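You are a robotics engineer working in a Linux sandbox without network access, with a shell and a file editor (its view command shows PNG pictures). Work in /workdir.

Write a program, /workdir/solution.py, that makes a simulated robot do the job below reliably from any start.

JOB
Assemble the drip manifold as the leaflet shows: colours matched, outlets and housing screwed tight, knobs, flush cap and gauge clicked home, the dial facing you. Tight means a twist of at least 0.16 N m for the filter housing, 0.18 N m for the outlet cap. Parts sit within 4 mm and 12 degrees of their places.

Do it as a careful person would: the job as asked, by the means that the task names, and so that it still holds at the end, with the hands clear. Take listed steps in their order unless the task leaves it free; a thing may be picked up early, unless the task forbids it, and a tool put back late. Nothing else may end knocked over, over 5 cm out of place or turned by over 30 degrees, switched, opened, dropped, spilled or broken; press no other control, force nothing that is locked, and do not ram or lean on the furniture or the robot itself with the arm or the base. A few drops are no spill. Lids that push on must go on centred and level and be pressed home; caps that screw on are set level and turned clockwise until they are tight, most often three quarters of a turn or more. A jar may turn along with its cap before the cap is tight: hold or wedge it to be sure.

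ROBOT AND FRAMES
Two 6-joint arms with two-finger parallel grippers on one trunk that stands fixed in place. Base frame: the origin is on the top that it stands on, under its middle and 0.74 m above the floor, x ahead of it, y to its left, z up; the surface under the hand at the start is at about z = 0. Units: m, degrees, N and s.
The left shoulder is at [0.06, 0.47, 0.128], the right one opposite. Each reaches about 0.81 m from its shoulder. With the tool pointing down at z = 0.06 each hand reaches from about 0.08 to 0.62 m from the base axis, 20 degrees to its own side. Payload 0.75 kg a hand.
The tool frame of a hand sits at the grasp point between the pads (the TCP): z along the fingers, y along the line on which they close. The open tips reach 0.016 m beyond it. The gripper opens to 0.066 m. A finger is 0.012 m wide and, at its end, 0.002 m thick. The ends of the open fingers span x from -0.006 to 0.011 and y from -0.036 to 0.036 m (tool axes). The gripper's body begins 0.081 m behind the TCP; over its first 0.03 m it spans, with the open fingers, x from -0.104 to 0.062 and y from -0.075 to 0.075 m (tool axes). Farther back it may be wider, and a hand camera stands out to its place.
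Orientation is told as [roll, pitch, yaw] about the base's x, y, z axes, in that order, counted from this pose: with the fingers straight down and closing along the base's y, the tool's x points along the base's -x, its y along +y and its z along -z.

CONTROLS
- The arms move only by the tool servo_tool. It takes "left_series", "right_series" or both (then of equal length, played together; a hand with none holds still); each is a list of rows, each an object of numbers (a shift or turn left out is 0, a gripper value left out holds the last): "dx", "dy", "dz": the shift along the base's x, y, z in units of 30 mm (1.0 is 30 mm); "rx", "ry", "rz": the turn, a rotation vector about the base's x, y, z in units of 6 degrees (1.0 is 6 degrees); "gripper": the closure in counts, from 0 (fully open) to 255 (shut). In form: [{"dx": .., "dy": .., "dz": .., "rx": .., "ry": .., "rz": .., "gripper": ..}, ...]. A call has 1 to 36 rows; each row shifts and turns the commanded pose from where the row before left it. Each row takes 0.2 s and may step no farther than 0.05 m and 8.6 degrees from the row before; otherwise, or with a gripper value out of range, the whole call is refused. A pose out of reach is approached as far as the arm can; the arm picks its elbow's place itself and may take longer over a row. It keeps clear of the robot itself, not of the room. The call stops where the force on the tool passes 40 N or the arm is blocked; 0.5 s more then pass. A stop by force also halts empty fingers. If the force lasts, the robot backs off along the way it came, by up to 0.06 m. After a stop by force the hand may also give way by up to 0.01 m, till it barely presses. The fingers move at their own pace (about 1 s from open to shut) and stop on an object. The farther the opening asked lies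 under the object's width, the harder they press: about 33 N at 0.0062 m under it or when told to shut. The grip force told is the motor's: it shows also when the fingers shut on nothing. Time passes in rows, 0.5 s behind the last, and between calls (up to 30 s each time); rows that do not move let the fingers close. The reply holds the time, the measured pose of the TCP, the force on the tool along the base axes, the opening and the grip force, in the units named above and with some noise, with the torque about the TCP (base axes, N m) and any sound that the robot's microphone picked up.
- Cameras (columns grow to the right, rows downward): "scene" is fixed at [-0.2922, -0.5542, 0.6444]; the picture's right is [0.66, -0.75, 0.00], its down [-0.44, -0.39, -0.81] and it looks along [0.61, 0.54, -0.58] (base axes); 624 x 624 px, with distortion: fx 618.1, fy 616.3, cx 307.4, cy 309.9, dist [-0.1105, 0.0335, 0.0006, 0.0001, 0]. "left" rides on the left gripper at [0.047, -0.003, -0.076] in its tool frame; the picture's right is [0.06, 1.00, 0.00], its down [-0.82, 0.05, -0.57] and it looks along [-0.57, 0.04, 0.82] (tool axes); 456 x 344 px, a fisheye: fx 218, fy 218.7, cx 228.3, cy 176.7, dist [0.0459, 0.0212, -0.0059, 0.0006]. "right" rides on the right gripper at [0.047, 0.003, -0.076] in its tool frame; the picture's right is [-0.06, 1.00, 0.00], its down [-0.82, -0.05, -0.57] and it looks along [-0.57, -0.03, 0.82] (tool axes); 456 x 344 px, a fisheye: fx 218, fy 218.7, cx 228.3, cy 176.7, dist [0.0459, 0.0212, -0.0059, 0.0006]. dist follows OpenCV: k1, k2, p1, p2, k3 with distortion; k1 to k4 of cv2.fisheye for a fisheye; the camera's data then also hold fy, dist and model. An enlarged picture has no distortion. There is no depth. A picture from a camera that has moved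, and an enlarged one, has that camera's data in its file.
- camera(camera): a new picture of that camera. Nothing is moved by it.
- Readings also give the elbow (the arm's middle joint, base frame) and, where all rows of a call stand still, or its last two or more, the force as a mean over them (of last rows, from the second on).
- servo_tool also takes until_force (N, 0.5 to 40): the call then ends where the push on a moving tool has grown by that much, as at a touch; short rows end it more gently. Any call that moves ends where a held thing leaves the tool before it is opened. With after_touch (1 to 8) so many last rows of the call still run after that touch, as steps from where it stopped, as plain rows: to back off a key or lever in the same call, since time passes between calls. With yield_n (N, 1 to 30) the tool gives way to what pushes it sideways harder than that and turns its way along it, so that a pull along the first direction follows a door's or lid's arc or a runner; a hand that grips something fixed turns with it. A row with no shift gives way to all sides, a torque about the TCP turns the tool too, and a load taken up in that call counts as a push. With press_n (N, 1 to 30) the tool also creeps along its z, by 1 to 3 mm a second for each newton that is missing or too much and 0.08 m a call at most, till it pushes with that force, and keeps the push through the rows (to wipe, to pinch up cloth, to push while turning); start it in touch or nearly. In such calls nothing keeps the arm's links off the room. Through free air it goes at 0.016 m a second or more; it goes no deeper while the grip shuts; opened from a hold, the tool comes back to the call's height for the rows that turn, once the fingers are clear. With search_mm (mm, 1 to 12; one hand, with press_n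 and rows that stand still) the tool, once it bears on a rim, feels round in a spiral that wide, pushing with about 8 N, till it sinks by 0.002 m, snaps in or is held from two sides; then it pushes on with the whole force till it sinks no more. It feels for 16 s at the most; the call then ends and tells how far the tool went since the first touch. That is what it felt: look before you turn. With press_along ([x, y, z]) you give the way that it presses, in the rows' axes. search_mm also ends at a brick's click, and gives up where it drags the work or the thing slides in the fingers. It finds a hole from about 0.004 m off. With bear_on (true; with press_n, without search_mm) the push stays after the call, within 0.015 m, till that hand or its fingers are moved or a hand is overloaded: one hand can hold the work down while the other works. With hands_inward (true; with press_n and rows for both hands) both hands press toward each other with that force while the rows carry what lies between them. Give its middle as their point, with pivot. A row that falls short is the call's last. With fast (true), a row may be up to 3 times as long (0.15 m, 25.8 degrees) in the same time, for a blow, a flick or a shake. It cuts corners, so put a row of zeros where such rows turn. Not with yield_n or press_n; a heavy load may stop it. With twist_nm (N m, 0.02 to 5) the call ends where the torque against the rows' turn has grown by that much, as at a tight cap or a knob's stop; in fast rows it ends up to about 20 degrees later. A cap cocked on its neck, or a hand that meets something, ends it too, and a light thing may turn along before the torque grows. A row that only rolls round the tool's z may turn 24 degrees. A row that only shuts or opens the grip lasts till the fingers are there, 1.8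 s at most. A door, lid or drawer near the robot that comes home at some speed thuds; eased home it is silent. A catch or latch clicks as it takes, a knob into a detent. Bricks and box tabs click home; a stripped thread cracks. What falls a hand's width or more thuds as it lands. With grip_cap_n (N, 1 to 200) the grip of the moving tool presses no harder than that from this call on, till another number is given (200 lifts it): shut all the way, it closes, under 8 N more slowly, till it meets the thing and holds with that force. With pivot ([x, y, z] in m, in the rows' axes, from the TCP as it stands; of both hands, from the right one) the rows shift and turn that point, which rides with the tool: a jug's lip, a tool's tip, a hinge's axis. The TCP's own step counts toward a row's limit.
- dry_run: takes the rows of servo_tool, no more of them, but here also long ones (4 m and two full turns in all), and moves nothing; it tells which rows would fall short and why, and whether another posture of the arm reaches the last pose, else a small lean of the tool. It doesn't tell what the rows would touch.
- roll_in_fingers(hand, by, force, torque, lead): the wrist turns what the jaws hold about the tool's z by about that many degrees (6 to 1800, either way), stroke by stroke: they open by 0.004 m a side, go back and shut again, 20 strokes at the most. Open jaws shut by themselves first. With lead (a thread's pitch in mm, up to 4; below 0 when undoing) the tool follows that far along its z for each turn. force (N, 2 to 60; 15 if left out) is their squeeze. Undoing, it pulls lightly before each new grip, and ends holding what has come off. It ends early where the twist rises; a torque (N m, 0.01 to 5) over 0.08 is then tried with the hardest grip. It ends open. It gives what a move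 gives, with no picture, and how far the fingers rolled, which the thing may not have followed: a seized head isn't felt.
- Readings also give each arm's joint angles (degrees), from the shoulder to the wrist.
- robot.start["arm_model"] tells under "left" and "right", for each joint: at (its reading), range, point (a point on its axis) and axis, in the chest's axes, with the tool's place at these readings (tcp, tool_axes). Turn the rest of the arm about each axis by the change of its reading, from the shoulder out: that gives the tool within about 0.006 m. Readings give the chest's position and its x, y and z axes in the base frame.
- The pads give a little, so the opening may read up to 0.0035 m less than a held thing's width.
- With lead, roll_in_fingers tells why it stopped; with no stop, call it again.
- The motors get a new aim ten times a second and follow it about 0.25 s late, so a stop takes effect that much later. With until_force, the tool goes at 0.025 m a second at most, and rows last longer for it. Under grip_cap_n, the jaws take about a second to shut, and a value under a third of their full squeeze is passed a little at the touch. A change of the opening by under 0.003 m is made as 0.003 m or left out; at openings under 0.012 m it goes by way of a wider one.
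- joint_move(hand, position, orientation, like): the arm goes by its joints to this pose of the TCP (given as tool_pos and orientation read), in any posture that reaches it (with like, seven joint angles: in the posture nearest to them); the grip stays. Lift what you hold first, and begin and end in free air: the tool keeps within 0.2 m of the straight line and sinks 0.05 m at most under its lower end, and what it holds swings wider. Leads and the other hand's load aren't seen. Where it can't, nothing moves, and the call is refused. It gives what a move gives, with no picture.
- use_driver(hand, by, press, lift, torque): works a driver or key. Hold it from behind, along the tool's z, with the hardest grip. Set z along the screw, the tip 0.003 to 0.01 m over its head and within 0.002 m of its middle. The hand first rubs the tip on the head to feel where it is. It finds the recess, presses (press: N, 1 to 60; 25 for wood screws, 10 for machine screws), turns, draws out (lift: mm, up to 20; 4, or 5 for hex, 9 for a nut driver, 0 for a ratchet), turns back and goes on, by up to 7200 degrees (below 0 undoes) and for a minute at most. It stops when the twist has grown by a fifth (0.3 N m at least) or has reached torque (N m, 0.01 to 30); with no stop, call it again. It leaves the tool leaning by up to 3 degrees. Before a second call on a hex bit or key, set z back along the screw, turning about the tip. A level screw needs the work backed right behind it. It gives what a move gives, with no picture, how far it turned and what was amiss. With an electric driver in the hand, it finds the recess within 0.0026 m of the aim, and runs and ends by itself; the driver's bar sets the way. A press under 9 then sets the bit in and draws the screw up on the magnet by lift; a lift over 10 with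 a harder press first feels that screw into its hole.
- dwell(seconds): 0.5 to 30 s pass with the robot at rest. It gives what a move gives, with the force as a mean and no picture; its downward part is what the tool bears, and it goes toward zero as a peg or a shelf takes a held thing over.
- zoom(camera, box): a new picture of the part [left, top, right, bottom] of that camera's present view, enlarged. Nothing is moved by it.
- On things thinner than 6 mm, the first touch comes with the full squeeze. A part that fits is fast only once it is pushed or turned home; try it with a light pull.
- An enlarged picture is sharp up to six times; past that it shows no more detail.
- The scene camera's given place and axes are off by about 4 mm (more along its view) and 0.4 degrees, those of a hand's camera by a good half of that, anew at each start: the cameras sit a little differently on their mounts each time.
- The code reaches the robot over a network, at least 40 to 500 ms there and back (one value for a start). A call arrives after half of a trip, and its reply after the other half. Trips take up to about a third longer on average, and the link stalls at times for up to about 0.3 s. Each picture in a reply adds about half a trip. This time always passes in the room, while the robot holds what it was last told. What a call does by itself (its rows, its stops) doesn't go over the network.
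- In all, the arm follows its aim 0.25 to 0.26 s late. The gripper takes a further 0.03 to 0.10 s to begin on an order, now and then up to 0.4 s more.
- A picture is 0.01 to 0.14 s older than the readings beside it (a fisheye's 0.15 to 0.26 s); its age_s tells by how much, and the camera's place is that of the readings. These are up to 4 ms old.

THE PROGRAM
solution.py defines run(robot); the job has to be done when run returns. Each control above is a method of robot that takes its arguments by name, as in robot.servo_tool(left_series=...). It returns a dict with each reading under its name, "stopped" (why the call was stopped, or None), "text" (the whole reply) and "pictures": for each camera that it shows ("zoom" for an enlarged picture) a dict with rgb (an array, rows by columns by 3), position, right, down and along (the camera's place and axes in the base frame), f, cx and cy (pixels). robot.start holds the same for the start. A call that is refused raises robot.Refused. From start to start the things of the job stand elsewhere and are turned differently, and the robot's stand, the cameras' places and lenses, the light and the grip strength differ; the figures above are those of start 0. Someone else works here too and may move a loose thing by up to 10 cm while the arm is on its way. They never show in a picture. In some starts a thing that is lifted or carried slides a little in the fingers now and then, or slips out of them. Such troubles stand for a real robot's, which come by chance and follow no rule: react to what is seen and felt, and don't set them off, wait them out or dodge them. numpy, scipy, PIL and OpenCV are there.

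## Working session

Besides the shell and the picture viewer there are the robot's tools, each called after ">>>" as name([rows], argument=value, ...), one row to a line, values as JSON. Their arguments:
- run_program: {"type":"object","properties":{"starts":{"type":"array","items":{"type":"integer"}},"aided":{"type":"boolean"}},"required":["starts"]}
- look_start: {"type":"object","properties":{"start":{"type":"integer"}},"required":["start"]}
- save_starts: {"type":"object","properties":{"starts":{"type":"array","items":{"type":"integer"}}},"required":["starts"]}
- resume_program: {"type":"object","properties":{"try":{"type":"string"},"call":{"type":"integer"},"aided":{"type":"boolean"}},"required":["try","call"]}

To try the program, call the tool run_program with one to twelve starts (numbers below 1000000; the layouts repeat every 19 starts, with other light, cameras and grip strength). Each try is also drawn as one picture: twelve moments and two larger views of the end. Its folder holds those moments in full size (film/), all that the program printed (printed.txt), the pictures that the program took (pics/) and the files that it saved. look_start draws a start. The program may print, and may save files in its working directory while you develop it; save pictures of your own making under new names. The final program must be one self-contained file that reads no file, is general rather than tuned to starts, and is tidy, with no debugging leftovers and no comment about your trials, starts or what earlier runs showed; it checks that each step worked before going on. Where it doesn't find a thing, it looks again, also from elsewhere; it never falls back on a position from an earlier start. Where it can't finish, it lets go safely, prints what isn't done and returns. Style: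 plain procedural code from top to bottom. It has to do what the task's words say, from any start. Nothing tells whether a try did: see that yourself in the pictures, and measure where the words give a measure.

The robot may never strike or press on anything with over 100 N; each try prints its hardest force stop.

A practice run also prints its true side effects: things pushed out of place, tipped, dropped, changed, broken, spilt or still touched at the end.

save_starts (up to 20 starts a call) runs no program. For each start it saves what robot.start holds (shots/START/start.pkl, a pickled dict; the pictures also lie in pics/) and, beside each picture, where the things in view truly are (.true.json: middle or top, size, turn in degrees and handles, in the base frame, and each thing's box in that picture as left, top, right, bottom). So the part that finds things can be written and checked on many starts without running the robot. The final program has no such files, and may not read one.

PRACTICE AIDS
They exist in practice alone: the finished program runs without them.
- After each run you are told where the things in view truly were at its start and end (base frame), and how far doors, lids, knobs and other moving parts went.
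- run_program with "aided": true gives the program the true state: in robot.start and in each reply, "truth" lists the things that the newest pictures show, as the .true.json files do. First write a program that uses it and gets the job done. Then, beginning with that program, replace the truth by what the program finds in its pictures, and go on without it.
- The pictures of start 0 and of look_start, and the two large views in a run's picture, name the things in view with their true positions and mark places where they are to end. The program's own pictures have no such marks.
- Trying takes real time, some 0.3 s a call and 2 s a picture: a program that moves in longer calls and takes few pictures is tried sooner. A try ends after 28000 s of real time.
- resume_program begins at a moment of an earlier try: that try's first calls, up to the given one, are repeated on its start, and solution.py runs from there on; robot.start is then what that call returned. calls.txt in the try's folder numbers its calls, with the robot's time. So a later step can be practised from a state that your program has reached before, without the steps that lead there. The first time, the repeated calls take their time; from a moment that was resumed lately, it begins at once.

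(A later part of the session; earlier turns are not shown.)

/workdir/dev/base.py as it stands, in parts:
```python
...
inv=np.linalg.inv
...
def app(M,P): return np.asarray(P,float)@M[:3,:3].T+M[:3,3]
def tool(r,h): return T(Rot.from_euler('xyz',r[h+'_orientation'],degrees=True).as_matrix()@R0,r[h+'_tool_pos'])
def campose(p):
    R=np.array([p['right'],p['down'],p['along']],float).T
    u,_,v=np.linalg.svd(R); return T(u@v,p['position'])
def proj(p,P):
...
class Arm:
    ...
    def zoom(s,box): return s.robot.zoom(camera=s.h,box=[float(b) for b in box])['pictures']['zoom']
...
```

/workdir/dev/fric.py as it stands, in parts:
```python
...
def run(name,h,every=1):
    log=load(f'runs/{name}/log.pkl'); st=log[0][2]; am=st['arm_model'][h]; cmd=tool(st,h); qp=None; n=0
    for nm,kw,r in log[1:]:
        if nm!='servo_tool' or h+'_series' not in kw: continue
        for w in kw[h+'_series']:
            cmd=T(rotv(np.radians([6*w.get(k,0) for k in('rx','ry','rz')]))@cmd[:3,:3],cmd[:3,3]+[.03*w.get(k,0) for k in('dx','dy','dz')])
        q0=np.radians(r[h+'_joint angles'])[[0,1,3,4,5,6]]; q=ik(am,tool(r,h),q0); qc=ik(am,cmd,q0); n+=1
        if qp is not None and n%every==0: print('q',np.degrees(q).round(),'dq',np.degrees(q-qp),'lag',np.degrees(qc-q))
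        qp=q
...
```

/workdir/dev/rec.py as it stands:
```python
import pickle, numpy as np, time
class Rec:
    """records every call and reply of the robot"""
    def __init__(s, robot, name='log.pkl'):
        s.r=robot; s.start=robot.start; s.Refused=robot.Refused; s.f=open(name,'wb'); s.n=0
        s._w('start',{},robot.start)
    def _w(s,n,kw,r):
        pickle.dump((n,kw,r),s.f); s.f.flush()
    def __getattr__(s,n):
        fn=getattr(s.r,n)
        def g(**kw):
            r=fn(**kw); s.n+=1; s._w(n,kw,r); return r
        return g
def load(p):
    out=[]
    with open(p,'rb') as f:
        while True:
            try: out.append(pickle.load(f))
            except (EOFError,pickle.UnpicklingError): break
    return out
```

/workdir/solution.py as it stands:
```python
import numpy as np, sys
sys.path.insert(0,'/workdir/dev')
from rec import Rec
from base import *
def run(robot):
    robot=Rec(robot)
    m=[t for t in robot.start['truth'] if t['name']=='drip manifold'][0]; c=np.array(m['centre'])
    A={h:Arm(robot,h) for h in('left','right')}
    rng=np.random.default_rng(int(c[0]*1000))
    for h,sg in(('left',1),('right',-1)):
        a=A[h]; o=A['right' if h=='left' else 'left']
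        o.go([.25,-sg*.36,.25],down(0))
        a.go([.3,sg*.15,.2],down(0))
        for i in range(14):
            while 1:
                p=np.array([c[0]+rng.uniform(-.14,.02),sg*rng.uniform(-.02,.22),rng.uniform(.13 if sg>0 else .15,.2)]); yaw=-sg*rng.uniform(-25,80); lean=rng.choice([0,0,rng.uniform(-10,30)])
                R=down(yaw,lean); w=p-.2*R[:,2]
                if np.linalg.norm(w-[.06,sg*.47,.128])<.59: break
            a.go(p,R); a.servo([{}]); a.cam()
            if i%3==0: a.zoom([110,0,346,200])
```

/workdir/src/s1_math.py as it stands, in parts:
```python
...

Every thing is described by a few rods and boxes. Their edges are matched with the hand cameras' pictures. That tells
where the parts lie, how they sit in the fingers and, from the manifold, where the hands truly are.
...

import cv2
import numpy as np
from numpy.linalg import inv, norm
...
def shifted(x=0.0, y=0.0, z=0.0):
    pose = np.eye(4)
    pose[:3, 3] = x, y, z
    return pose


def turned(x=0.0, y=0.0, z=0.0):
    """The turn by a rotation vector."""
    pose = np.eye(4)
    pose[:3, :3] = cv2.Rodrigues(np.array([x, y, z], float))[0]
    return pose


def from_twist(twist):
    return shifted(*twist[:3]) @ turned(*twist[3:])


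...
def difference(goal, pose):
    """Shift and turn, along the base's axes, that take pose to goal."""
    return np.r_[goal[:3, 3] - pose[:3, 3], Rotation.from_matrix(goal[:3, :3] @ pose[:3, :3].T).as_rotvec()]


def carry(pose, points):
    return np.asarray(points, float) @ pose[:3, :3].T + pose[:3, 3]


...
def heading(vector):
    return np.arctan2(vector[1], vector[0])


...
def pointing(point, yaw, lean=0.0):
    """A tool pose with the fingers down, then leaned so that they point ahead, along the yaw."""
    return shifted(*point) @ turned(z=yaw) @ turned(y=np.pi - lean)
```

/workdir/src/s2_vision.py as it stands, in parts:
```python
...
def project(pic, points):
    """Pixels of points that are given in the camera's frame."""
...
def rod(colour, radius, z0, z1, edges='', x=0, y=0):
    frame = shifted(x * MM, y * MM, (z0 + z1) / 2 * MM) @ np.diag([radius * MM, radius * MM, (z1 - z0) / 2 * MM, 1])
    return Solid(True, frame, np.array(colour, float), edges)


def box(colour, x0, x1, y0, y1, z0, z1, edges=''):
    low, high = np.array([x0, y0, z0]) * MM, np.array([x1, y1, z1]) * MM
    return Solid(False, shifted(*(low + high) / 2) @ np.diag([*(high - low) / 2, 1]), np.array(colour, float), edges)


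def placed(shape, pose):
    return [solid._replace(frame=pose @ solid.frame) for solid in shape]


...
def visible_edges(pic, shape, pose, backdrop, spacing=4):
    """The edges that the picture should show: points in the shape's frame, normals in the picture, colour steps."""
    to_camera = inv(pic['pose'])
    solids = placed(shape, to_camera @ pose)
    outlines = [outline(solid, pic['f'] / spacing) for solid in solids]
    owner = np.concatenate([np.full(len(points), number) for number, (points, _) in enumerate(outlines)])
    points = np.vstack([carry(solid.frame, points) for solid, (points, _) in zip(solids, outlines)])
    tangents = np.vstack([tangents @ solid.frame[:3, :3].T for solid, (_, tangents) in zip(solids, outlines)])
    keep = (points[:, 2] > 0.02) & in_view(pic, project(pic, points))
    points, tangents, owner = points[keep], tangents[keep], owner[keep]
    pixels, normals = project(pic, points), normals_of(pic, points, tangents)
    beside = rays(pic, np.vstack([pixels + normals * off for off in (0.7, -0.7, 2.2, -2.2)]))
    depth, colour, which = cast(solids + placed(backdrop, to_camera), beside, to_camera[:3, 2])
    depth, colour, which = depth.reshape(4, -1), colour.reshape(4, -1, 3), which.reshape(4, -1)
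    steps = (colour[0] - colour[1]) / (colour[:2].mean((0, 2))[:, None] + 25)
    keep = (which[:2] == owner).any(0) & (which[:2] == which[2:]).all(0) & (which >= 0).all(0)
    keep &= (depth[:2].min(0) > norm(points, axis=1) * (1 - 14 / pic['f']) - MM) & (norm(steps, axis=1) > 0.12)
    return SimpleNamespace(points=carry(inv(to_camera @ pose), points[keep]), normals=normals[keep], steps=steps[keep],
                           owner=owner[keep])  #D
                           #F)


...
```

```bash
cd /workdir; ls runs/005_start0/pics | head -100 | tr '\n' ' '; echo; ls runs/006_start8/pics | tr '\n' ' '; echo; ls runs/004_start0/pics | tr '\n' ' '; ls tmp
```

```text
000_left.json 000_left.png 000_right.json 000_right.png 000_scene.json 000_scene.png 
000_left.json 000_left.png 000_right.json 000_right.png 000_scene.json 000_scene.png 005_left.json 005_left.png 006_zoom.json 006_zoom.png 007_zoom.json 007_zoom.png 008_zoom.json 008_zoom.png 011_left.json 011_left.png 012_zoom.json 012_zoom.png 013_zoom.json 013_zoom.png 015_zoom.json 015_zoom.png 018_left.json 018_left.png 019_zoom.json 019_zoom.png 020_zoom.json 020_zoom.png 021_zoom.json 021_zoom.png 022_zoom.json 022_zoom.png 026_left.json 026_left.png 027_zoom.json 027_zoom.png 028_zoom.json 028_zoom.png 029_zoom.json 029_zoom.png 033_left.json 033_left.png 034_zoom.json 034_zoom.png 035_zoom.json 035_zoom.png 039_left.json 039_left.png 040_zoom.json 040_zoom.png 041_zoom.json 041_zoom.png 042_zoom.json 042_zoom.png 047_right.json 047_right.png 048_zoom.json 048_zoom.png 049_zoom.json 049_zoom.png 050_zoom.json 050_zoom.png 054_right.json 054_right.png 055_zoom.json 055_zoom.png 056_zoom.json 056_zoom.png 057_zoom.json 057_zoom.png 058_zoom.json 058_zoom.png 062_right.json 062_right.png 063_zoom.json 063_zoom.png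 064_zoom.json 064_zoom.png 065_zoom.json 065_zoom.png 069_right.json 069_right.png 070_zoom.json 070_zoom.png 071_zoom.json 071_zoom.png 075_right.json 075_right.png 076_zoom.json 076_zoom.png 077_zoom.json 077_zoom.png 078_zoom.json 078_zoom.png 082_right.json 082_right.png 083_zoom.json 083_zoom.png 084_zoom.json 084_zoom.png 
000_left.json 000_left.png 000_right.json 000_right.png 000_scene.json 000_scene.png 003_left.json 003_left.png 004_zoom.json 004_zoom.png 005_zoom.json 005_zoom.png 006_zoom.json 006_zoom.png 007_zoom.json 007_zoom.png 008_zoom.json 008_zoom.png 015_left.json 015_left.png a.png
b.png
ba2.pkl
c.png
fix.pkl
m0.png
m1.png
m2.png
m3.png
mont.py
views1.pkl
```

View /workdir/start0/pics/000_left.png

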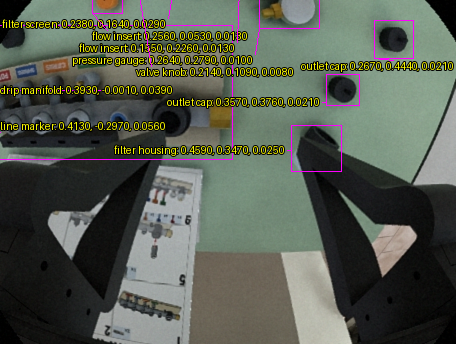

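```bash
cd /workdir; cat tmp/mont.py; P=runs/006_start8/pics; python tmp/mont.py tmp/a.png 4 400 $P/005_left.png $P/006_zoom.png $P/007_zoom.png $P/008_zoom.png $P/012_zoom.png $P/013_zoom.png $P/019_zoom.png $P/020_zoom.png $P/027_zoom.png $P/028_zoom.png $P/034_zoom.png $P/040_zoom.png $P/048_zoom.png $P/055_zoom.png $P/063_zoom.png $P/076_zoom.png
```

```text
import sys
from PIL import Image, ImageDraw
out=sys.argv[1]; cols=int(sys.argv[2]); w=int(sys.argv[3]); fs=sys.argv[4:]
ims=[Image.open(f).convert('RGB') for f in fs]
ims=[i.resize((w,int(w*i.height/i.width)),Image.LANCZOS) for i in ims]
h=max(i.height for i in ims); rows=(len(ims)+cols-1)//cols
im=Image.new('RGB',(w*cols,h*rows))
for k,i in enumerate(ims):
    im.paste(i,((k%cols)*w,(k//cols)*h))
    ImageDraw.Draw(im).text(((k%cols)*w+3,(k//cols)*h+3),fs[k].split('/')[-1][:-4],fill=(255,255,0))
im.save(out)
```

View /workdir/tmp/a.png

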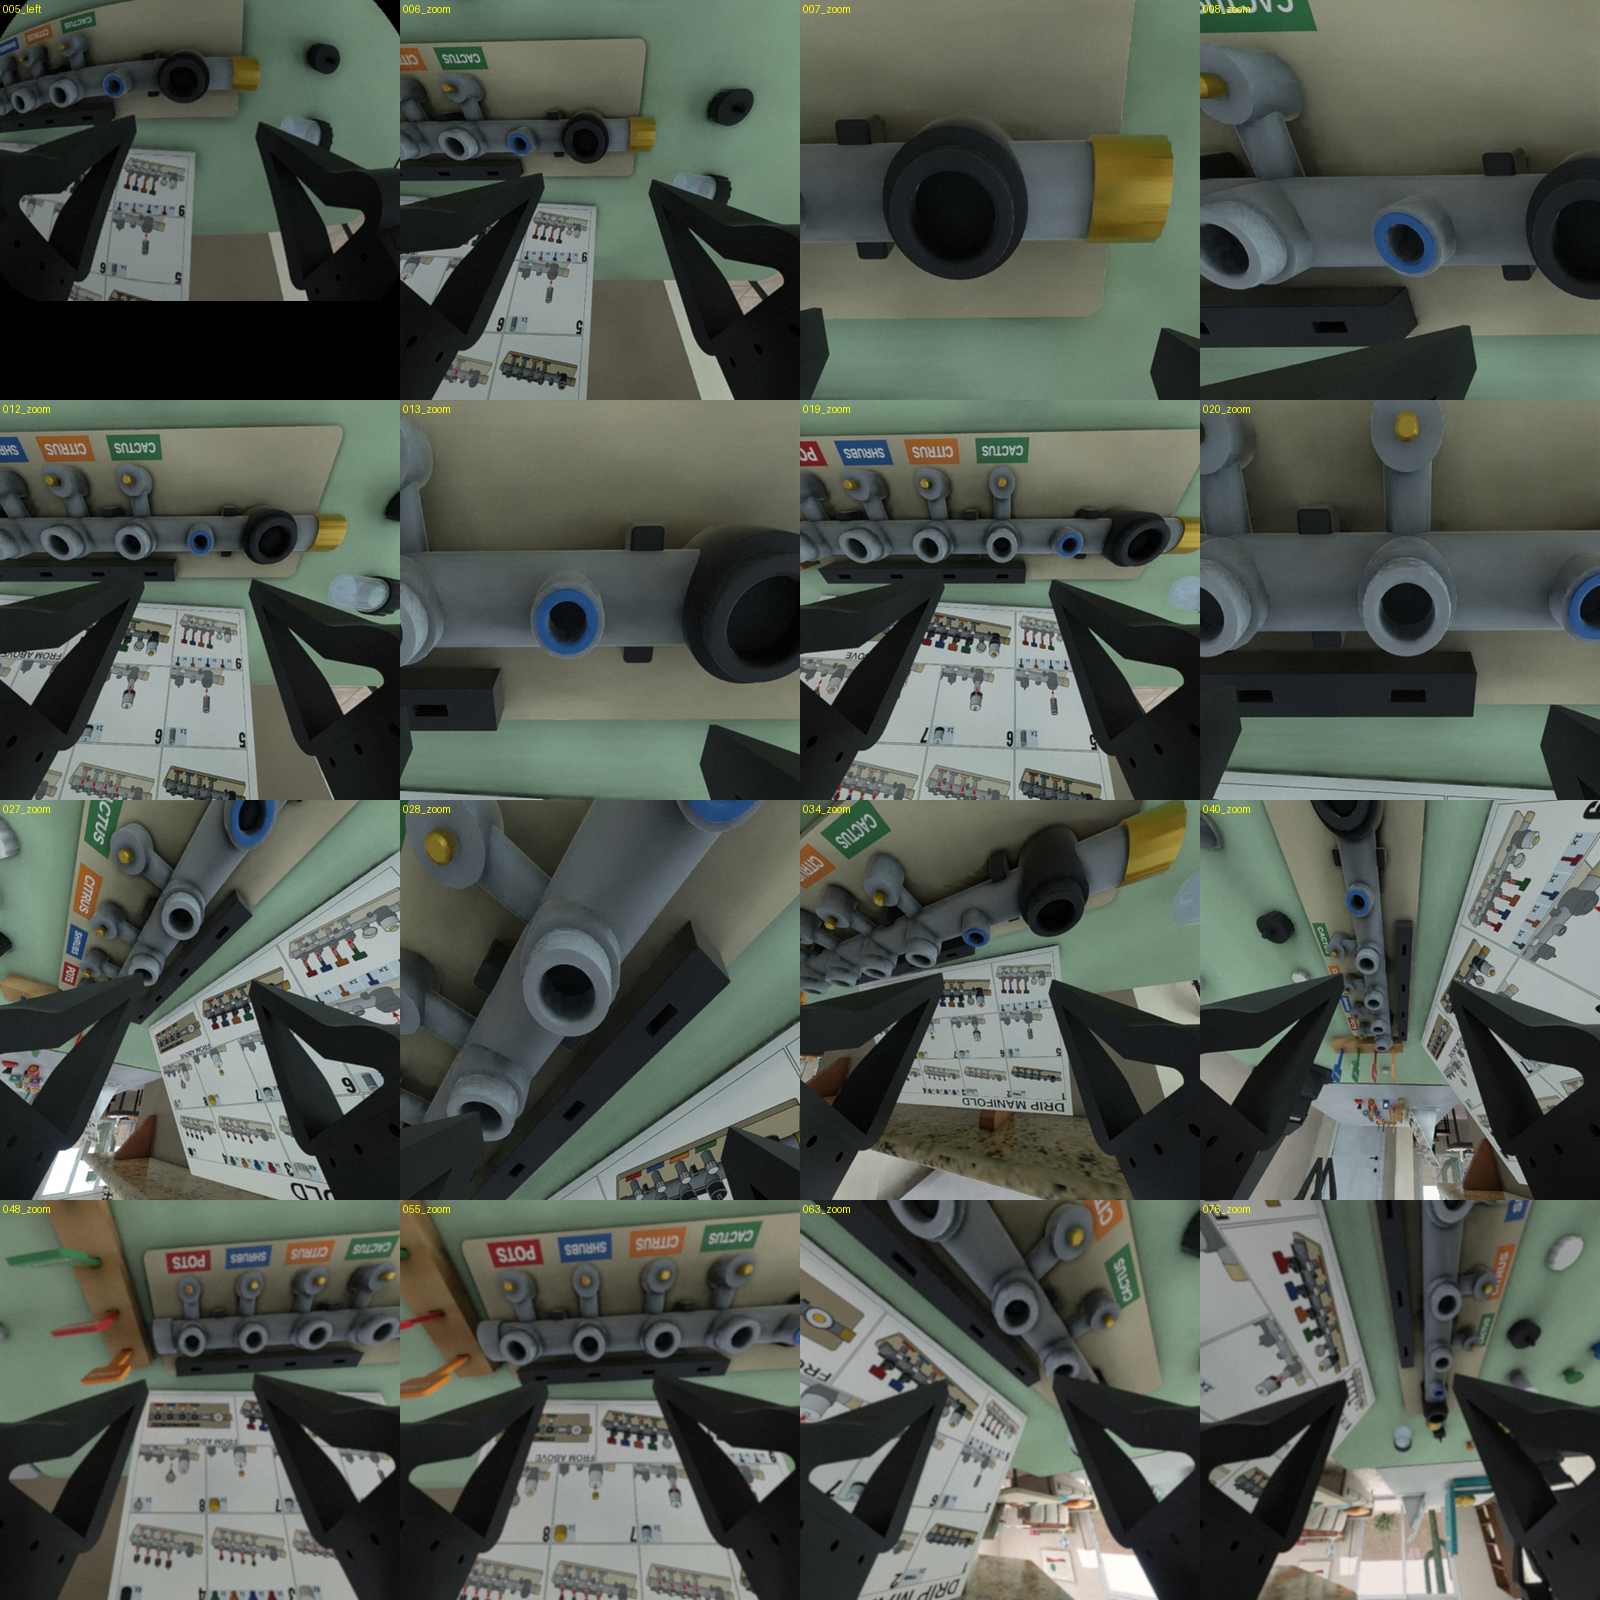

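```bash
cd /workdir; ls runs/007_start8/pics | grep png | tr '\n' ' '; P=runs/007_start8/pics; python tmp/mont.py tmp/a.png 6 270 $(ls $P/*zoom.png | head -36)
```

```text
000_left.png 000_right.png 000_scene.png 005_left.png 006_zoom.png 009_left.png 011_zoom.png 014_left.png 016_zoom.png 019_left.png 020_zoom.png 024_left.png 025_zoom.png 029_left.png 030_zoom.png 031_zoom.png 032_zoom.png 033_zoom.png 037_left.png 038_zoom.png 039_zoom.png 040_zoom.png 043_left.png 044_zoom.png 046_zoom.png 047_zoom.png 050_left.png 051_zoom.png 056_left.png 057_zoom.png 061_left.png 062_zoom.png 063_zoom.png 064_zoom.png 068_left.png 069_zoom.png 070_zoom.png 073_zoom.png 074_zoom.png 075_zoom.png 076_zoom.png 077_zoom.png 078_zoom.png 079_zoom.png 080_zoom.png 081_zoom.png 082_zoom.png 086_right.png 087_zoom.png 090_right.png 092_zoom.png 096_right.png 097_zoom.png 
```

View /workdir/tmp/a.png

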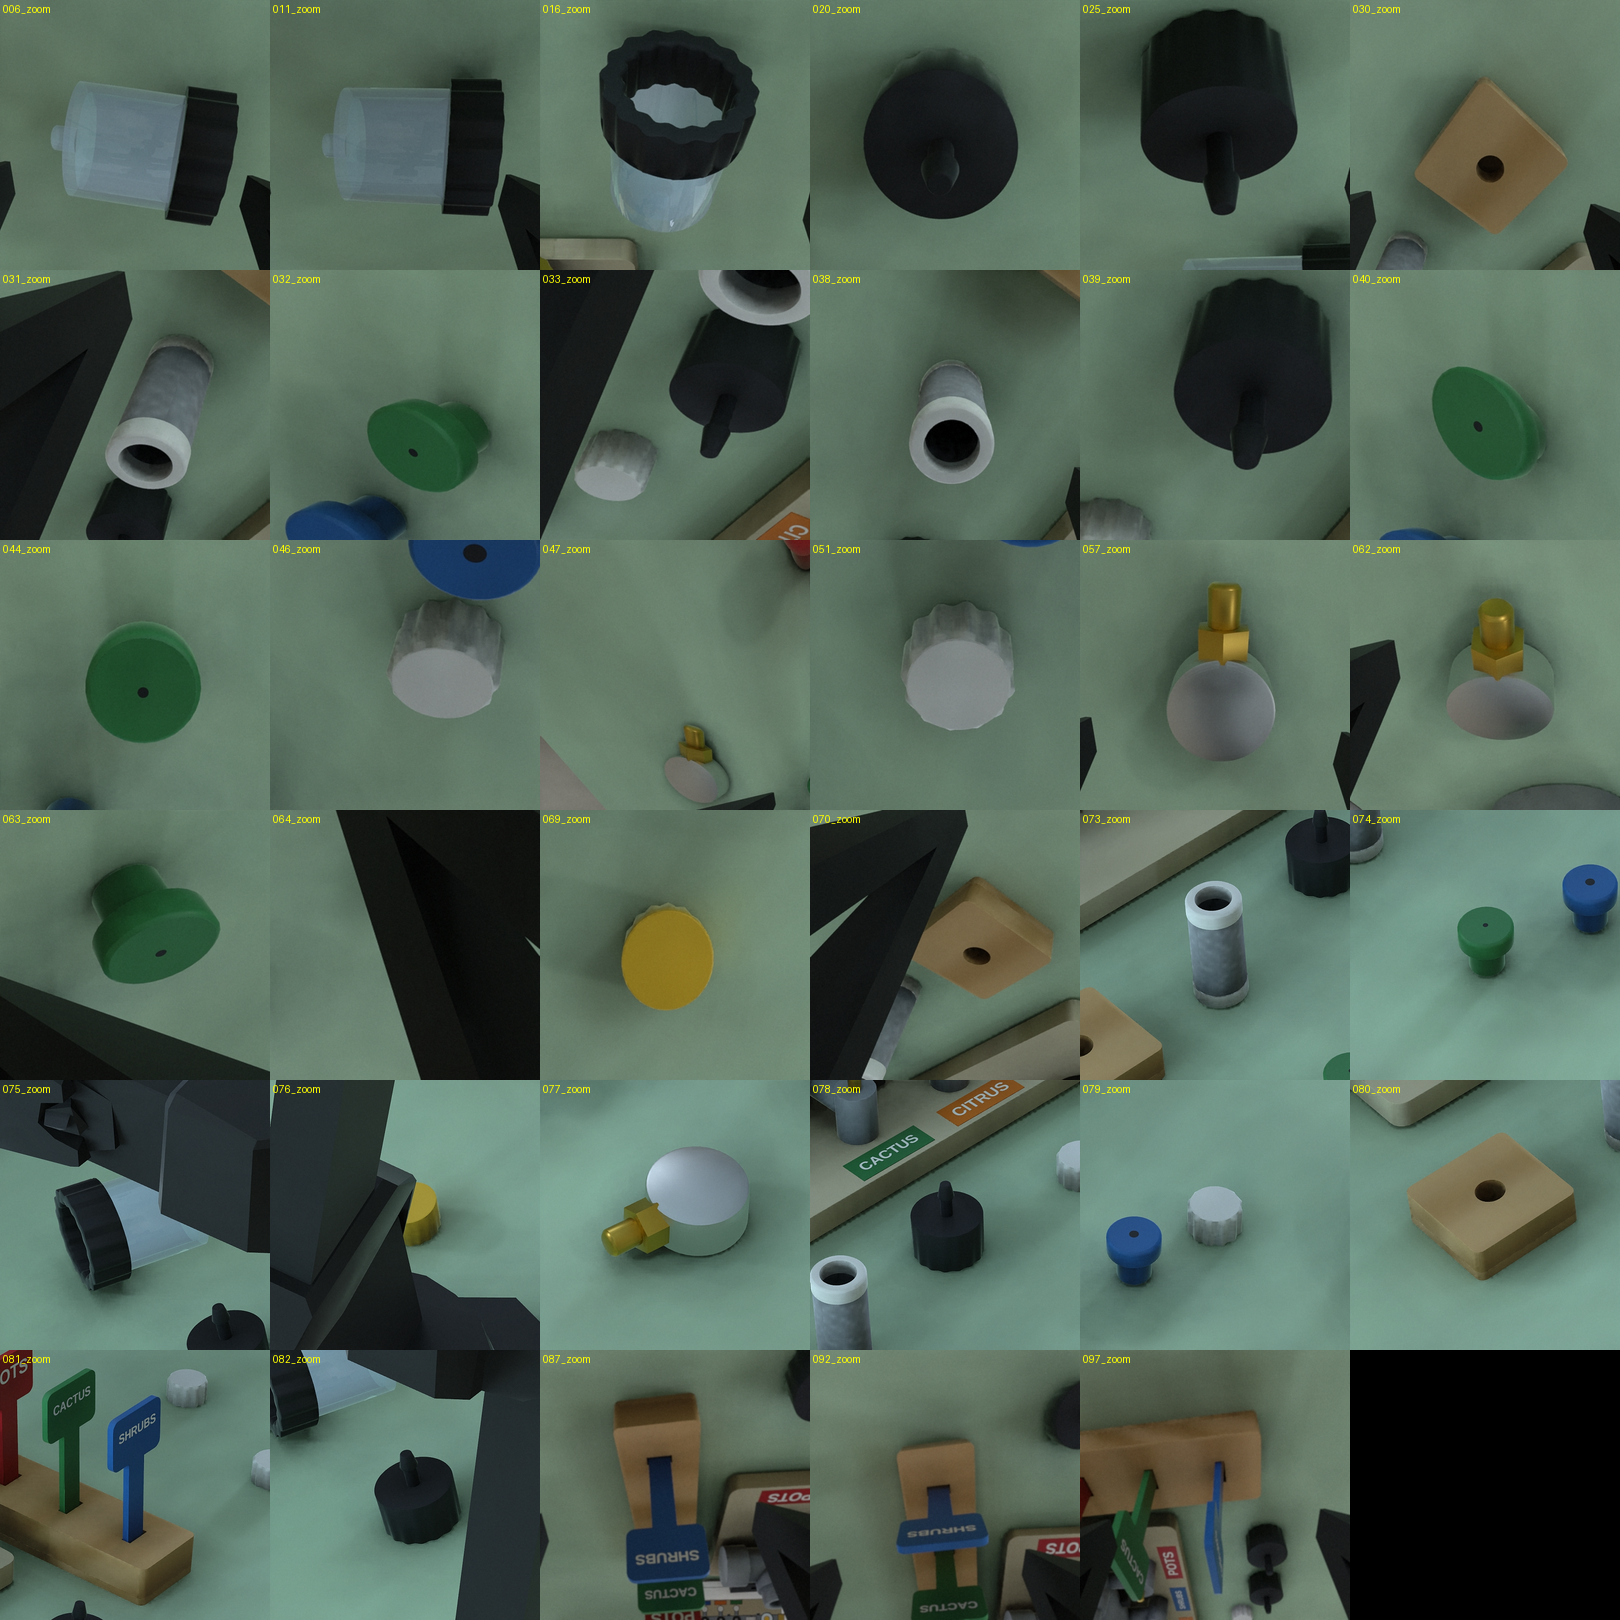

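```bash
cd /workdir; python - <<'E'
import re
s=open('src/s2_vision.py').read()
s=s.replace("""steps=steps[keep],
                           owner=owner[keep])  #D
                           #F)
""","""steps=steps[keep])
""")
open('src/s2_vision.py','w').write(s)
E
cat > src/s3_shapes.py <<'E'

# ---------------------------------------------------------------- the things

GREY, BLACK, HOLE, WHITE = (115, 117, 125), (34, 34, 37), (12, 12, 14), (175, 172, 175)
BRASS, YELLOW, WOOD, CLEAR = (175, 135, 35), (180, 135, 30), (175, 130, 85), (135, 155, 170)
BOARD, TABLE, STEEL = (140, 135, 115), (115, 150, 120), (140, 138, 142)
COLOURS = {'green': (40, 115, 70), 'orange': (200, 105, 45), 'blue': (40, 80, 150), 'red': (170, 30, 45)}
GROUND = [box(TABLE, -2000, 2000, -2000, 2000, -10, 0)]

# The manifold's frame lies on the table under the first outlet: x away from the robot, y to its left.
LINES = (0, -64, -128, -192)
VALVE_X, LABEL_X, RAIL_X, PORT_Y, FILTER_Y, BOARD_TOP = -45.2, -70, 43, 60, 124, 18.2


def manifold_shape(labels):
    shape = [box(BOARD, -82, 58, -240, 184, 0, BOARD_TOP, 't'), box(BLACK, 33.2, 52.5, -220, 28, 18, 42.3, 'ts')]
    pipe = [rod(GREY, 16.5, -215, 170), rod(GREY, 19, -236, -215), rod(BRASS, 18, 170, 196, 'tbs')]
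    shape += placed(pipe, shifted(z=37.5 * MM) @ turned(x=-np.pi / 2))
    for y, label in zip(LINES, labels):
        shape += [box(COLOURS[label], LABEL_X - 8.5, LABEL_X + 8.5, y - 24, y + 24, 18, BOARD_TOP + 0.05, 't'),
                  rod(GREY, 16, 37, 63, y=y), rod((135, 137, 145), 13.35, 63, 78, 't', y=y),
                  rod((45, 46, 50), 8.4, 78, 78.05, 't', y=y), box(GREY, VALVE_X, 0, y - 7, y + 7, 24, 40),
                  rod(GREY, 11, 18, 47, 't', VALVE_X, y), rod(BRASS, 3.3, 47, 56, 'tbs', VALVE_X, y),
                  box(HOLE, RAIL_X - 2.6, RAIL_X + 2.6, y - 7.4, y + 7.4, 42.3, 42.35, 't')]
    shape += [rod(GREY, 11.7, 37, 70.7, y=PORT_Y), rod((45, 95, 170), 10, 70.7, 72.2, 't', y=PORT_Y),
              rod(BLACK, 6.4, 72.2, 72.25, 't', y=PORT_Y), rod(BLACK, 24, 18, 62.4, 'ts', y=FILTER_Y),
              rod(BLACK, 19, 62.4, 74.2, 'tbs', y=FILTER_Y), rod(HOLE, 13.45, 74.2, 74.25, 't', y=FILTER_Y)]
    return shape + [box(BLACK, -24, 24, y - 5, y + 5, 18, 40.5) for y in (88, -32, -160)]


def part_shape(kind, colour=None):
    """A part as it stands in the manifold, with the origin at its lower end."""
    tint = COLOURS.get(colour)
    if kind == 'knob':
        return [rod(WHITE, 12.5, 0, 15, 'tbs')]
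    if kind == 'insert':
        return [rod(tint, 7.7, 0, 16, 'bs'), rod(tint, 12.5, 16, 25, 'tbs')]
    if kind == 'cap':
        return [rod(BLACK, 18, 0, 23, 'tbs'), rod(BLACK, 3.5, 23, 42, 'ts')]
    if kind == 'screen':
        return [rod(WHITE, 12.6, 0, 7.5, 'tbs'), rod(GREY, 12.3, 7.5, 50.5, 's'), rod(WHITE, 12.6, 50.5, 58, 'tbs'),
                rod(BLACK, 8.5, 58, 58.05, 't')]
    if kind == 'housing':
        return [rod(BLACK, 26.7, 0, 17, 'tbs'), rod(CLEAR, 22.5, 17, 59.5, 'ts'), rod(CLEAR, 4, 59.5, 68, 'ts')]
    if kind == 'flush cap':
        return [rod(YELLOW, 11, 0, 15, 'tbs')]
    if kind == 'gauge':
        case = placed([rod(STEEL, 22, -10.2, 10.2, 'tbs')], shifted(z=45 * MM) @ turned(y=np.pi / 2))
        return [rod(BRASS, 5.8, 0, 15, 'bs'), rod(BRASS, 10, 15, 25, 'bs')] + case
    return [box(tint, -2, 2, -7, 7, 0, 69, 'bs'), box(tint, -2, 2, -22, 22, 69, 102, 'tbs')]

E
cat > src/s4_arm.py <<'E'

# ---------------------------------------------------------------- the arms

PLAY = np.array([0.2, 1.15, 0.55, 0.15, 0.35, 0.15]) * DEG      # how far friction lets each joint trail its command
LOWEST = np.array([-170, -80, 20, -150, 18, -168]) * DEG         # joint angles as joints_for counts them
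HIGHEST = np.array([170, 76, 160, 150, 118, 168]) * DEG
STILL = [{}]


def tool_reading(reply, hand):
    pose = shifted(*reply[hand + '_tool_pos'])
    pose[:3, :3] = Rotation.from_euler('xyz', reply[hand + '_orientation'], degrees=True).as_matrix() * (-1, 1, -1)
    return pose


def camera_reading(pic):
    pose = shifted(*pic['position'])
    pose[:3, :3] = Rotation.from_matrix(np.array([pic['right'], pic['down'], pic['along']]).T).as_matrix()
    return pose


def new_arm(start, hand):
    model, lens = start['arm_model'][hand], dict(start['pictures'][hand])
    shoulder, elbow, wrist = (np.array(model['point'][joint]) for joint in (1, 3, 5))
    lens['size'] = lens.pop('rgb').shape[1::-1]
    return SimpleNamespace(
        hand=hand, side=np.sign(shoulder[1]), shoulder=shoulder + start['chest position'], lens=lens,
        lengths=(norm(elbow - shoulder), norm(wrist - elbow), norm(model['tcp'] - wrist)),
        mount=inv(tool_reading(start, hand)) @ camera_reading(lens), errors=3 + 21 * HANDS.index(hand),
        trail=np.zeros(6), play=PLAY.copy(), held=None)


def pose_for(arm, joints):
    upper, fore, hand = arm.lengths
    elbow = shifted(*arm.shoulder) @ turned(z=joints[0]) @ turned(y=joints[1]) @ shifted(z=upper)
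    wrist = elbow @ turned(y=joints[2]) @ shifted(z=fore)
    return wrist @ turned(z=joints[3]) @ turned(y=joints[4]) @ turned(z=joints[5]) @ shifted(z=hand)


def joints_for(arm, pose):
    """Waist, shoulder, elbow, forearm roll, wrist pitch and wrist roll. Out of reach, the elbow is straight."""
    upper, fore, hand = arm.lengths
    wrist = pose[:3, 3] - hand * pose[:3, 2] - arm.shoulder
    elbow = np.arccos(np.clip((wrist @ wrist - upper ** 2 - fore ** 2) / (2 * upper * fore), -1, 1))
    shoulder = np.arctan2(norm(wrist[:2]), wrist[2]) - np.arctan2(fore * np.sin(elbow), upper + fore * np.cos(elbow))
    rest = (inv(turned(z=heading(wrist)) @ turned(y=shoulder + elbow)) @ pose)[:3, :3]
    return np.array([heading(wrist), shoulder, elbow, heading(rest[:, 2]), np.arccos(np.clip(rest[2, 2], -1, 1)),
                     np.arctan2(rest[2, 1], -rest[2, 0])])


def leeway(arm, pose):
    """How far the joints are from their limits. Below zero, the pose is out of reach."""
    joints = joints_for(arm, pose)
    return min((joints - LOWEST).min(), (HIGHEST - joints).min())


# The readings are off. A Kalman filter holds the manifold's x, y and yaw and, for each arm, the offsets of its joints
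# (6), of its base (3), of its camera (6) and a rest that changes as the arm moves (6).
ARM_DOUBT = np.r_[np.array([1, 0.6, 0.8, 2.5, 2, 3]) * DEG, 0.7 * MM, 0.7 * MM, 3 * MM,
                  np.full(3, 2.2 * MM), np.full(3, 0.25 * DEG), np.full(3, 0.6 * MM), np.full(3, 0.15 * DEG)]


def true_tool(arm, reading, errors):
    own = errors[arm.errors:]
    return shifted(*own[6:9]) @ pose_for(arm, joints_for(arm, reading) + own[:6]) @ from_twist(own[15:21])


def true_mount(arm, errors):
    return arm.mount @ from_twist(errors[arm.errors + 9:arm.errors + 15])


def true_board(errors):
    return shifted(*errors[:2]) @ turned(z=errors[2])


def tool_pose(job, arm):
    return true_tool(arm, tool_reading(job.reply, arm.hand), job.errors)


def reading_for(job, arm, pose):
    own = job.errors[arm.errors:]
    return pose_for(arm, joints_for(arm, shifted(*-own[6:9]) @ pose @ inv(from_twist(own[15:21]))) - own[:6])


def note_reply(job, reply):
    """Keeps the newest readings. The passing part of an arm's error fades with the way that it has gone."""
    for arm in job.arms:
        way = difference(tool_reading(reply, arm.hand), tool_reading(job.reply, arm.hand))
        fade = np.ones(len(job.errors))
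        passing = slice(arm.errors + 15, arm.errors + 21)
        fade[passing] = np.exp(-norm(way[:3]) / 0.15 - norm(way[3:]) / 1.0)
        job.errors *= fade
        job.doubt *= np.outer(fade, fade)
        job.doubt[passing, passing] += np.diag((1 - fade[passing] ** 2) * ARM_DOUBT[15:] ** 2)
    job.reply = reply


def row_of(step):
    return dict(zip(('dx', 'dy', 'dz', 'rx', 'ry', 'rz'), map(float, np.r_[step[:3] / 0.03, step[3:] / (6 * DEG)])))


def rows_through(poses, stride=0.045):
    """Rows that lead from the first pose through the others."""
    rows = []
    for here, there in zip(poses, poses[1:]):
        step = difference(there, here)
        count = int(np.ceil(max(norm(step[:3]) / stride, norm(step[3:]) / (8.4 * DEG), 1e-6)))
        rows += [row_of(step / count)] * count
    return rows


def servo(job, arm, rows, **options):
    """Plays rows. Returns why the call stopped, if it did."""
    for first in range(0, len(rows), 36):
        note_reply(job, job.robot.servo_tool(**{arm.hand + '_series': rows[first:first + 36]}, **options))
        if job.reply['stopped']:
            break
    return job.reply['stopped']


def step_to(job, arm, goal, stride=0.045, share=1.0, **options):
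    """A short move that takes up the joints' play, so that it ends where it should."""
    before = joints_for(arm, tool_reading(job.reply, arm.hand))
    change = joints_for(arm, reading_for(job, arm, goal)) - before
    moving = abs(change) > np.array([0.015, 0.02, 0.03, 0.06, 0.06, 0.1]) * DEG
    slack = np.where(moving, share * np.sign(change) * arm.play - arm.trail, 0)
    command = before + arm.trail
    rows = rows_through([pose_for(arm, command), pose_for(arm, command + slack)])
    rows += rows_through([pose_for(arm, command + slack), pose_for(arm, command + slack + change * moving)], stride)
    stopped = servo(job, arm, rows + STILL, **options)
    moved = joints_for(arm, tool_reading(job.reply, arm.hand)) - before
    DEV.log('step want', change / DEG, 'slack', slack / DEG, 'got', moved / DEG, 'trail', (arm.trail + slack + change * moving - moved) / DEG)  #D
    arm.trail = np.clip(arm.trail + slack + change * moving - moved, -arm.play, arm.play)
    return stopped


def follow(job, arm, poses, stride=0.045):
    """A long move through poses."""
    path = [tool_reading(job.reply, arm.hand)] + [reading_for(job, arm, pose) for pose in poses]
    joints = np.array([joints_for(arm, pose) for pose in path])
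    commands = [pose_for(arm, joints[0] + arm.trail)]
    for here, there in zip(joints, joints[1:]):
        arm.trail = np.clip(arm.trail + 4 * (there - here), -arm.play, arm.play)
        commands.append(pose_for(arm, there + arm.trail))
    return servo(job, arm, rows_through(commands, stride) + STILL)

E
cat > build.py <<'E'
import sys,glob,re
mode=sys.argv[1]; out=sys.argv[2] if len(sys.argv)>2 and sys.argv[2]!='-' else 'solution.py'
src=''.join(open(f).read().rstrip('\n')+'\n\n' for f in sorted(glob.glob('/workdir/src/s*.py')))
lines=[]
for l in src.split('\n'):
    if l.endswith('#D'):
        if mode=='final': continue
    lines.append(l)
src='\n'.join(lines).rstrip('\n')+'\n'
src=re.sub(r'\n{2,}(# -{20,})',r'\n\n\n\1',src)
if mode!='final':
    src=src.replace("import cv2\n","import sys; sys.path.insert(0,'/workdir/dev')\nfrom hooks import DEV, Rec\nimport cv2\n",1)
    for f in sys.argv[3:]: src+='\n'+open(f).read()
open('/workdir/'+out,'w').write(src)
E
mkdir -p exp; cat > exp/e1.py <<'E'
def run(robot):
    robot=Rec(robot); start=robot.start
    job=SimpleNamespace(robot=robot,reply=start,arms=[new_arm(start,h) for h in HANDS],errors=np.zeros(45),doubt=np.eye(45))
    rng=np.random.default_rng(1)
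    arm=job.arms[0]
    for p,yaw,lean in (([.40,.10,.17],0,0),([.25,.25,.13],-40,0)):
        goal=pointing(p,yaw*DEG,lean*DEG)
        follow(job,arm,[goal])
        for k in range(6):
            for i in range(3):
                e=difference(goal,tool_pose(job,arm)); DEV.log('err',e[:3]/MM,e[3:]/DEG,'F',job.reply['left_ft_force'])
                step_to(job,arm,goal)
            e=difference(goal,tool_pose(job,arm)); DEV.log('ERR',e[:3]/MM,e[3:]/DEG)
            if k==2:
                servo(job,arm,STILL*15); e=difference(goal,tool_pose(job,arm)); DEV.log('WAIT',e[:3]/MM,e[3:]/DEG)
            goal=(shifted(*rng.normal(0,1.2,2)*MM) if k%2 else shifted(z=-10*MM))@goal
    for arm in job.arms:
        follow(job,arm,[pointing([.22,.25*arm.side,.22],-arm.side*20*DEG,-25*DEG)])
        for g in (0,60,115,160,205,255):
            servo(job,arm,[{'gripper':g}]+STILL*2); robot.camera(camera=arm.hand); DEV.log(g,job.reply[arm.hand+'_opening'])
            robot.zoom(camera=arm.hand,box=[128,40,328,240])
        servo(job,arm,[{'gripper':0}])
    sc=start['pictures']['scene']; C=camera_reading(sc)
    for yaw in (0,90):
        arm=job.arms[0 if C[1,3]<0 else 1]
        follow(job,arm,[pointing([.25,.15*arm.side,.17],heading(C[:3,2])+yaw*DEG*-arm.side,0)])
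        u,v=project(dict(f=sc['f'],cx=sc['cx'],cy=sc['cy']),carry(inv(C),[.25,.15*arm.side,.23]))
        robot.zoom(camera='scene',box=[u-90,v-90,u+90,v+90])
E
python build.py dev solution.py exp/e1.py && python -c "
import solution as S,pickle,numpy as np
st=pickle.load(open('shots/0/start.pkl','rb'))
for h in S.HANDS:
    a=S.new_arm(st,h); T=S.tool_reading(st,h); q=S.joints_for(a,T); print(q/S.DEG, st[h+'_joint angles'], np.abs(S.pose_for(a,q)-T).max(), a.lengths,a.shoulder)
"
```

```text
[-4.08047332e+01  1.97515083e+01  6.79892765e+01  4.14395152e-02
  9.28233815e+01 -4.08014995e+01] [40.8, 8.6, 0.0, 79.2, 0.0, 92.9, 40.8] 2.220446049250313e-16 (np.float64(0.30587365038525305), np.float64(0.2999277579684815), np.float64(0.1997112665825341)) [0.0598 0.47   0.128 ]
[ 5.27027162e+01  3.26339995e+01  4.94750406e+01 -6.60629940e-02
  9.84703750e+01  5.25920067e+01] [52.7, 21.4, 0.0, 60.7, 0.0, 98.5, 52.6] 3.3306690738754696e-16 (np.float64(0.30590277867322485), np.float64(0.30003068176438225), np.float64(0.19971171723261505)) [ 0.0598 -0.47    0.128 ]
```

>>> run_program(starts=[0,5])

```text
start 0: the program ran to its end; ended at 101 s after 84 calls; force stops 0; side effects: none; picture: runs/009_start0/film.png
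truly, at the start (base frame, m): drip manifold middle [0.393, -0.001, 0.039], turned -90.0 degrees; filter screen middle [0.238, 0.164, 0.029], turned 63.0 degrees; flow insert middle [0.109, -0.04, 0.013], turned -79.0 degrees; line marker middle [0.321, -0.298, 0.056], turned -89.0 degrees; flow insert middle [0.256, 0.053, 0.013], turned 61.0 degrees; line marker middle [0.413, -0.297, 0.056], turned -89.0 degrees; flow insert middle [0.17, -0.149, 0.013], turned 24.0 degrees; line marker middle [0.275, -0.299, 0.056], turned -89.0 degrees; flow insert middle [0.155, 0.226, 0.013], turned -161.0 degrees; line marker middle [0.367, -0.298, 0.056], turned -89.0 degrees; filter housing middle [0.459, 0.347, 0.025], turned -21.0 degrees; pressure gauge middle [0.264, 0.279, 0.01], turned -160.0 degrees; outlet cap middle [0.267, 0.444, 0.021], turned -105.0 degrees; valve knob middle [0.214, 0.109, 0.008], turned -3.0 degrees; outlet cap middle [0.357, 0.376, 0.021], turned -61.0 degrees; valve knob middle [0.3, -0.387, 0.008], turned 165.0 degrees
truly, at the end (base frame, m): drip manifold middle [0.393, -0.001, 0.039], turned -90.0 degrees; filter screen middle [0.238, 0.164, 0.029], turned 63.0 degrees; flow insert middle [0.109, -0.04, 0.013], turned -79.0 degrees; line marker middle [0.321, -0.298, 0.056], turned -89.0 degrees; flow insert middle [0.256, 0.053, 0.013], turned 61.0 degrees; line marker middle [0.413, -0.297, 0.056], turned -89.0 degrees; flow insert middle [0.17, -0.149, 0.013], turned 24.0 degrees; line marker middle [0.275, -0.299, 0.056], turned -89.0 degrees; flow insert middle [0.155, 0.226, 0.013], turned -161.0 degrees; line marker middle [0.367, -0.298, 0.056], turned -89.0 degrees; filter housing middle [0.459, 0.347, 0.025], turned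 -21.0 degrees; flush cap middle [0.087, 0.297, 0.008], turned -177.0 degrees; pressure gauge middle [0.264, 0.279, 0.01], turned -160.0 degrees; outlet cap middle [0.267, 0.444, 0.021], turned -105.0 degrees; valve knob middle [0.214, 0.109, 0.008], turned -3.0 degrees; outlet cap middle [0.357, 0.376, 0.021], turned -61.0 degrees

start 5: the program ran to its end; ended at 101 s after 84 calls; force stops 0; side effects: none; picture: runs/009_start5/film.png
truly, at the start (base frame, m): drip manifold middle [0.42, 0.056, 0.039], turned -90.0 degrees; filter screen middle [0.28, 0.416, 0.029], turned -112.0 degrees; flow insert middle [0.163, 0.155, 0.013], turned 13.0 degrees; line marker middle [0.397, -0.309, 0.056], turned -111.0 degrees; flow insert middle [0.501, 0.329, 0.013], turned 45.0 degrees; line marker middle [0.483, -0.342, 0.056], turned -111.0 degrees; flow insert middle [0.229, -0.098, 0.013], turned -66.0 degrees; line marker middle [0.354, -0.293, 0.056], turned -111.0 degrees; flow insert middle [0.143, -0.111, 0.013], turned 54.0 degrees; line marker middle [0.44, -0.326, 0.056], turned -111.0 degrees; filter housing middle [0.158, 0.245, 0.025], turned 65.0 degrees; flush cap middle [0.296, 0.026, 0.008], turned 126.0 degrees; pressure gauge middle [0.231, 0.284, 0.01], turned -79.0 degrees; outlet cap middle [0.356, 0.345, 0.021], turned 131.0 degrees; valve knob middle [0.23, -0.014, 0.008], turned 74.0 degrees; outlet cap middle [0.066, 0.309, 0.021], turned -115.0 degrees
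truly, at the end (base frame, m): drip manifold middle [0.42, 0.056, 0.039], turned -90.0 degrees; filter screen middle [0.28, 0.416, 0.029], turned -112.0 degrees; flow insert middle [0.163, 0.155, 0.013], turned 13.0 degrees; line marker middle [0.397, -0.309, 0.056], turned -111.0 degrees; line marker middle [0.483, -0.342, 0.056], turned -111.0 degrees; flow insert middle [0.229, -0.098, 0.013], turned -66.0 degrees; line marker middle [0.354, -0.293, 0.056], turned -111.0 degrees; flow insert middle [0.143, -0.111, 0.013], turned 54.0 degrees; line marker middle [0.44, -0.326, 0.056], turned -111.0 degrees; filter housing middle [0.158, 0.245, 0.025], turned 65.0 degrees; flush cap middle [0.296, 0.026, 0.008], turned 126.0 degrees; pressure gauge middle [0.231, 0.284, 0.01], turned -79.0 degrees; outlet cap middle [0.356, 0.345, 0.021], turned 131.0 degrees; valve knob middle [0.23, -0.014, 0.008], turned 74.0 degrees; outlet cap middle [0.066, 0.309, 0.021], turned -115.0 degrees; valve knob middle [0.294, -0.072, 0.008], turned 68.0 degrees
```

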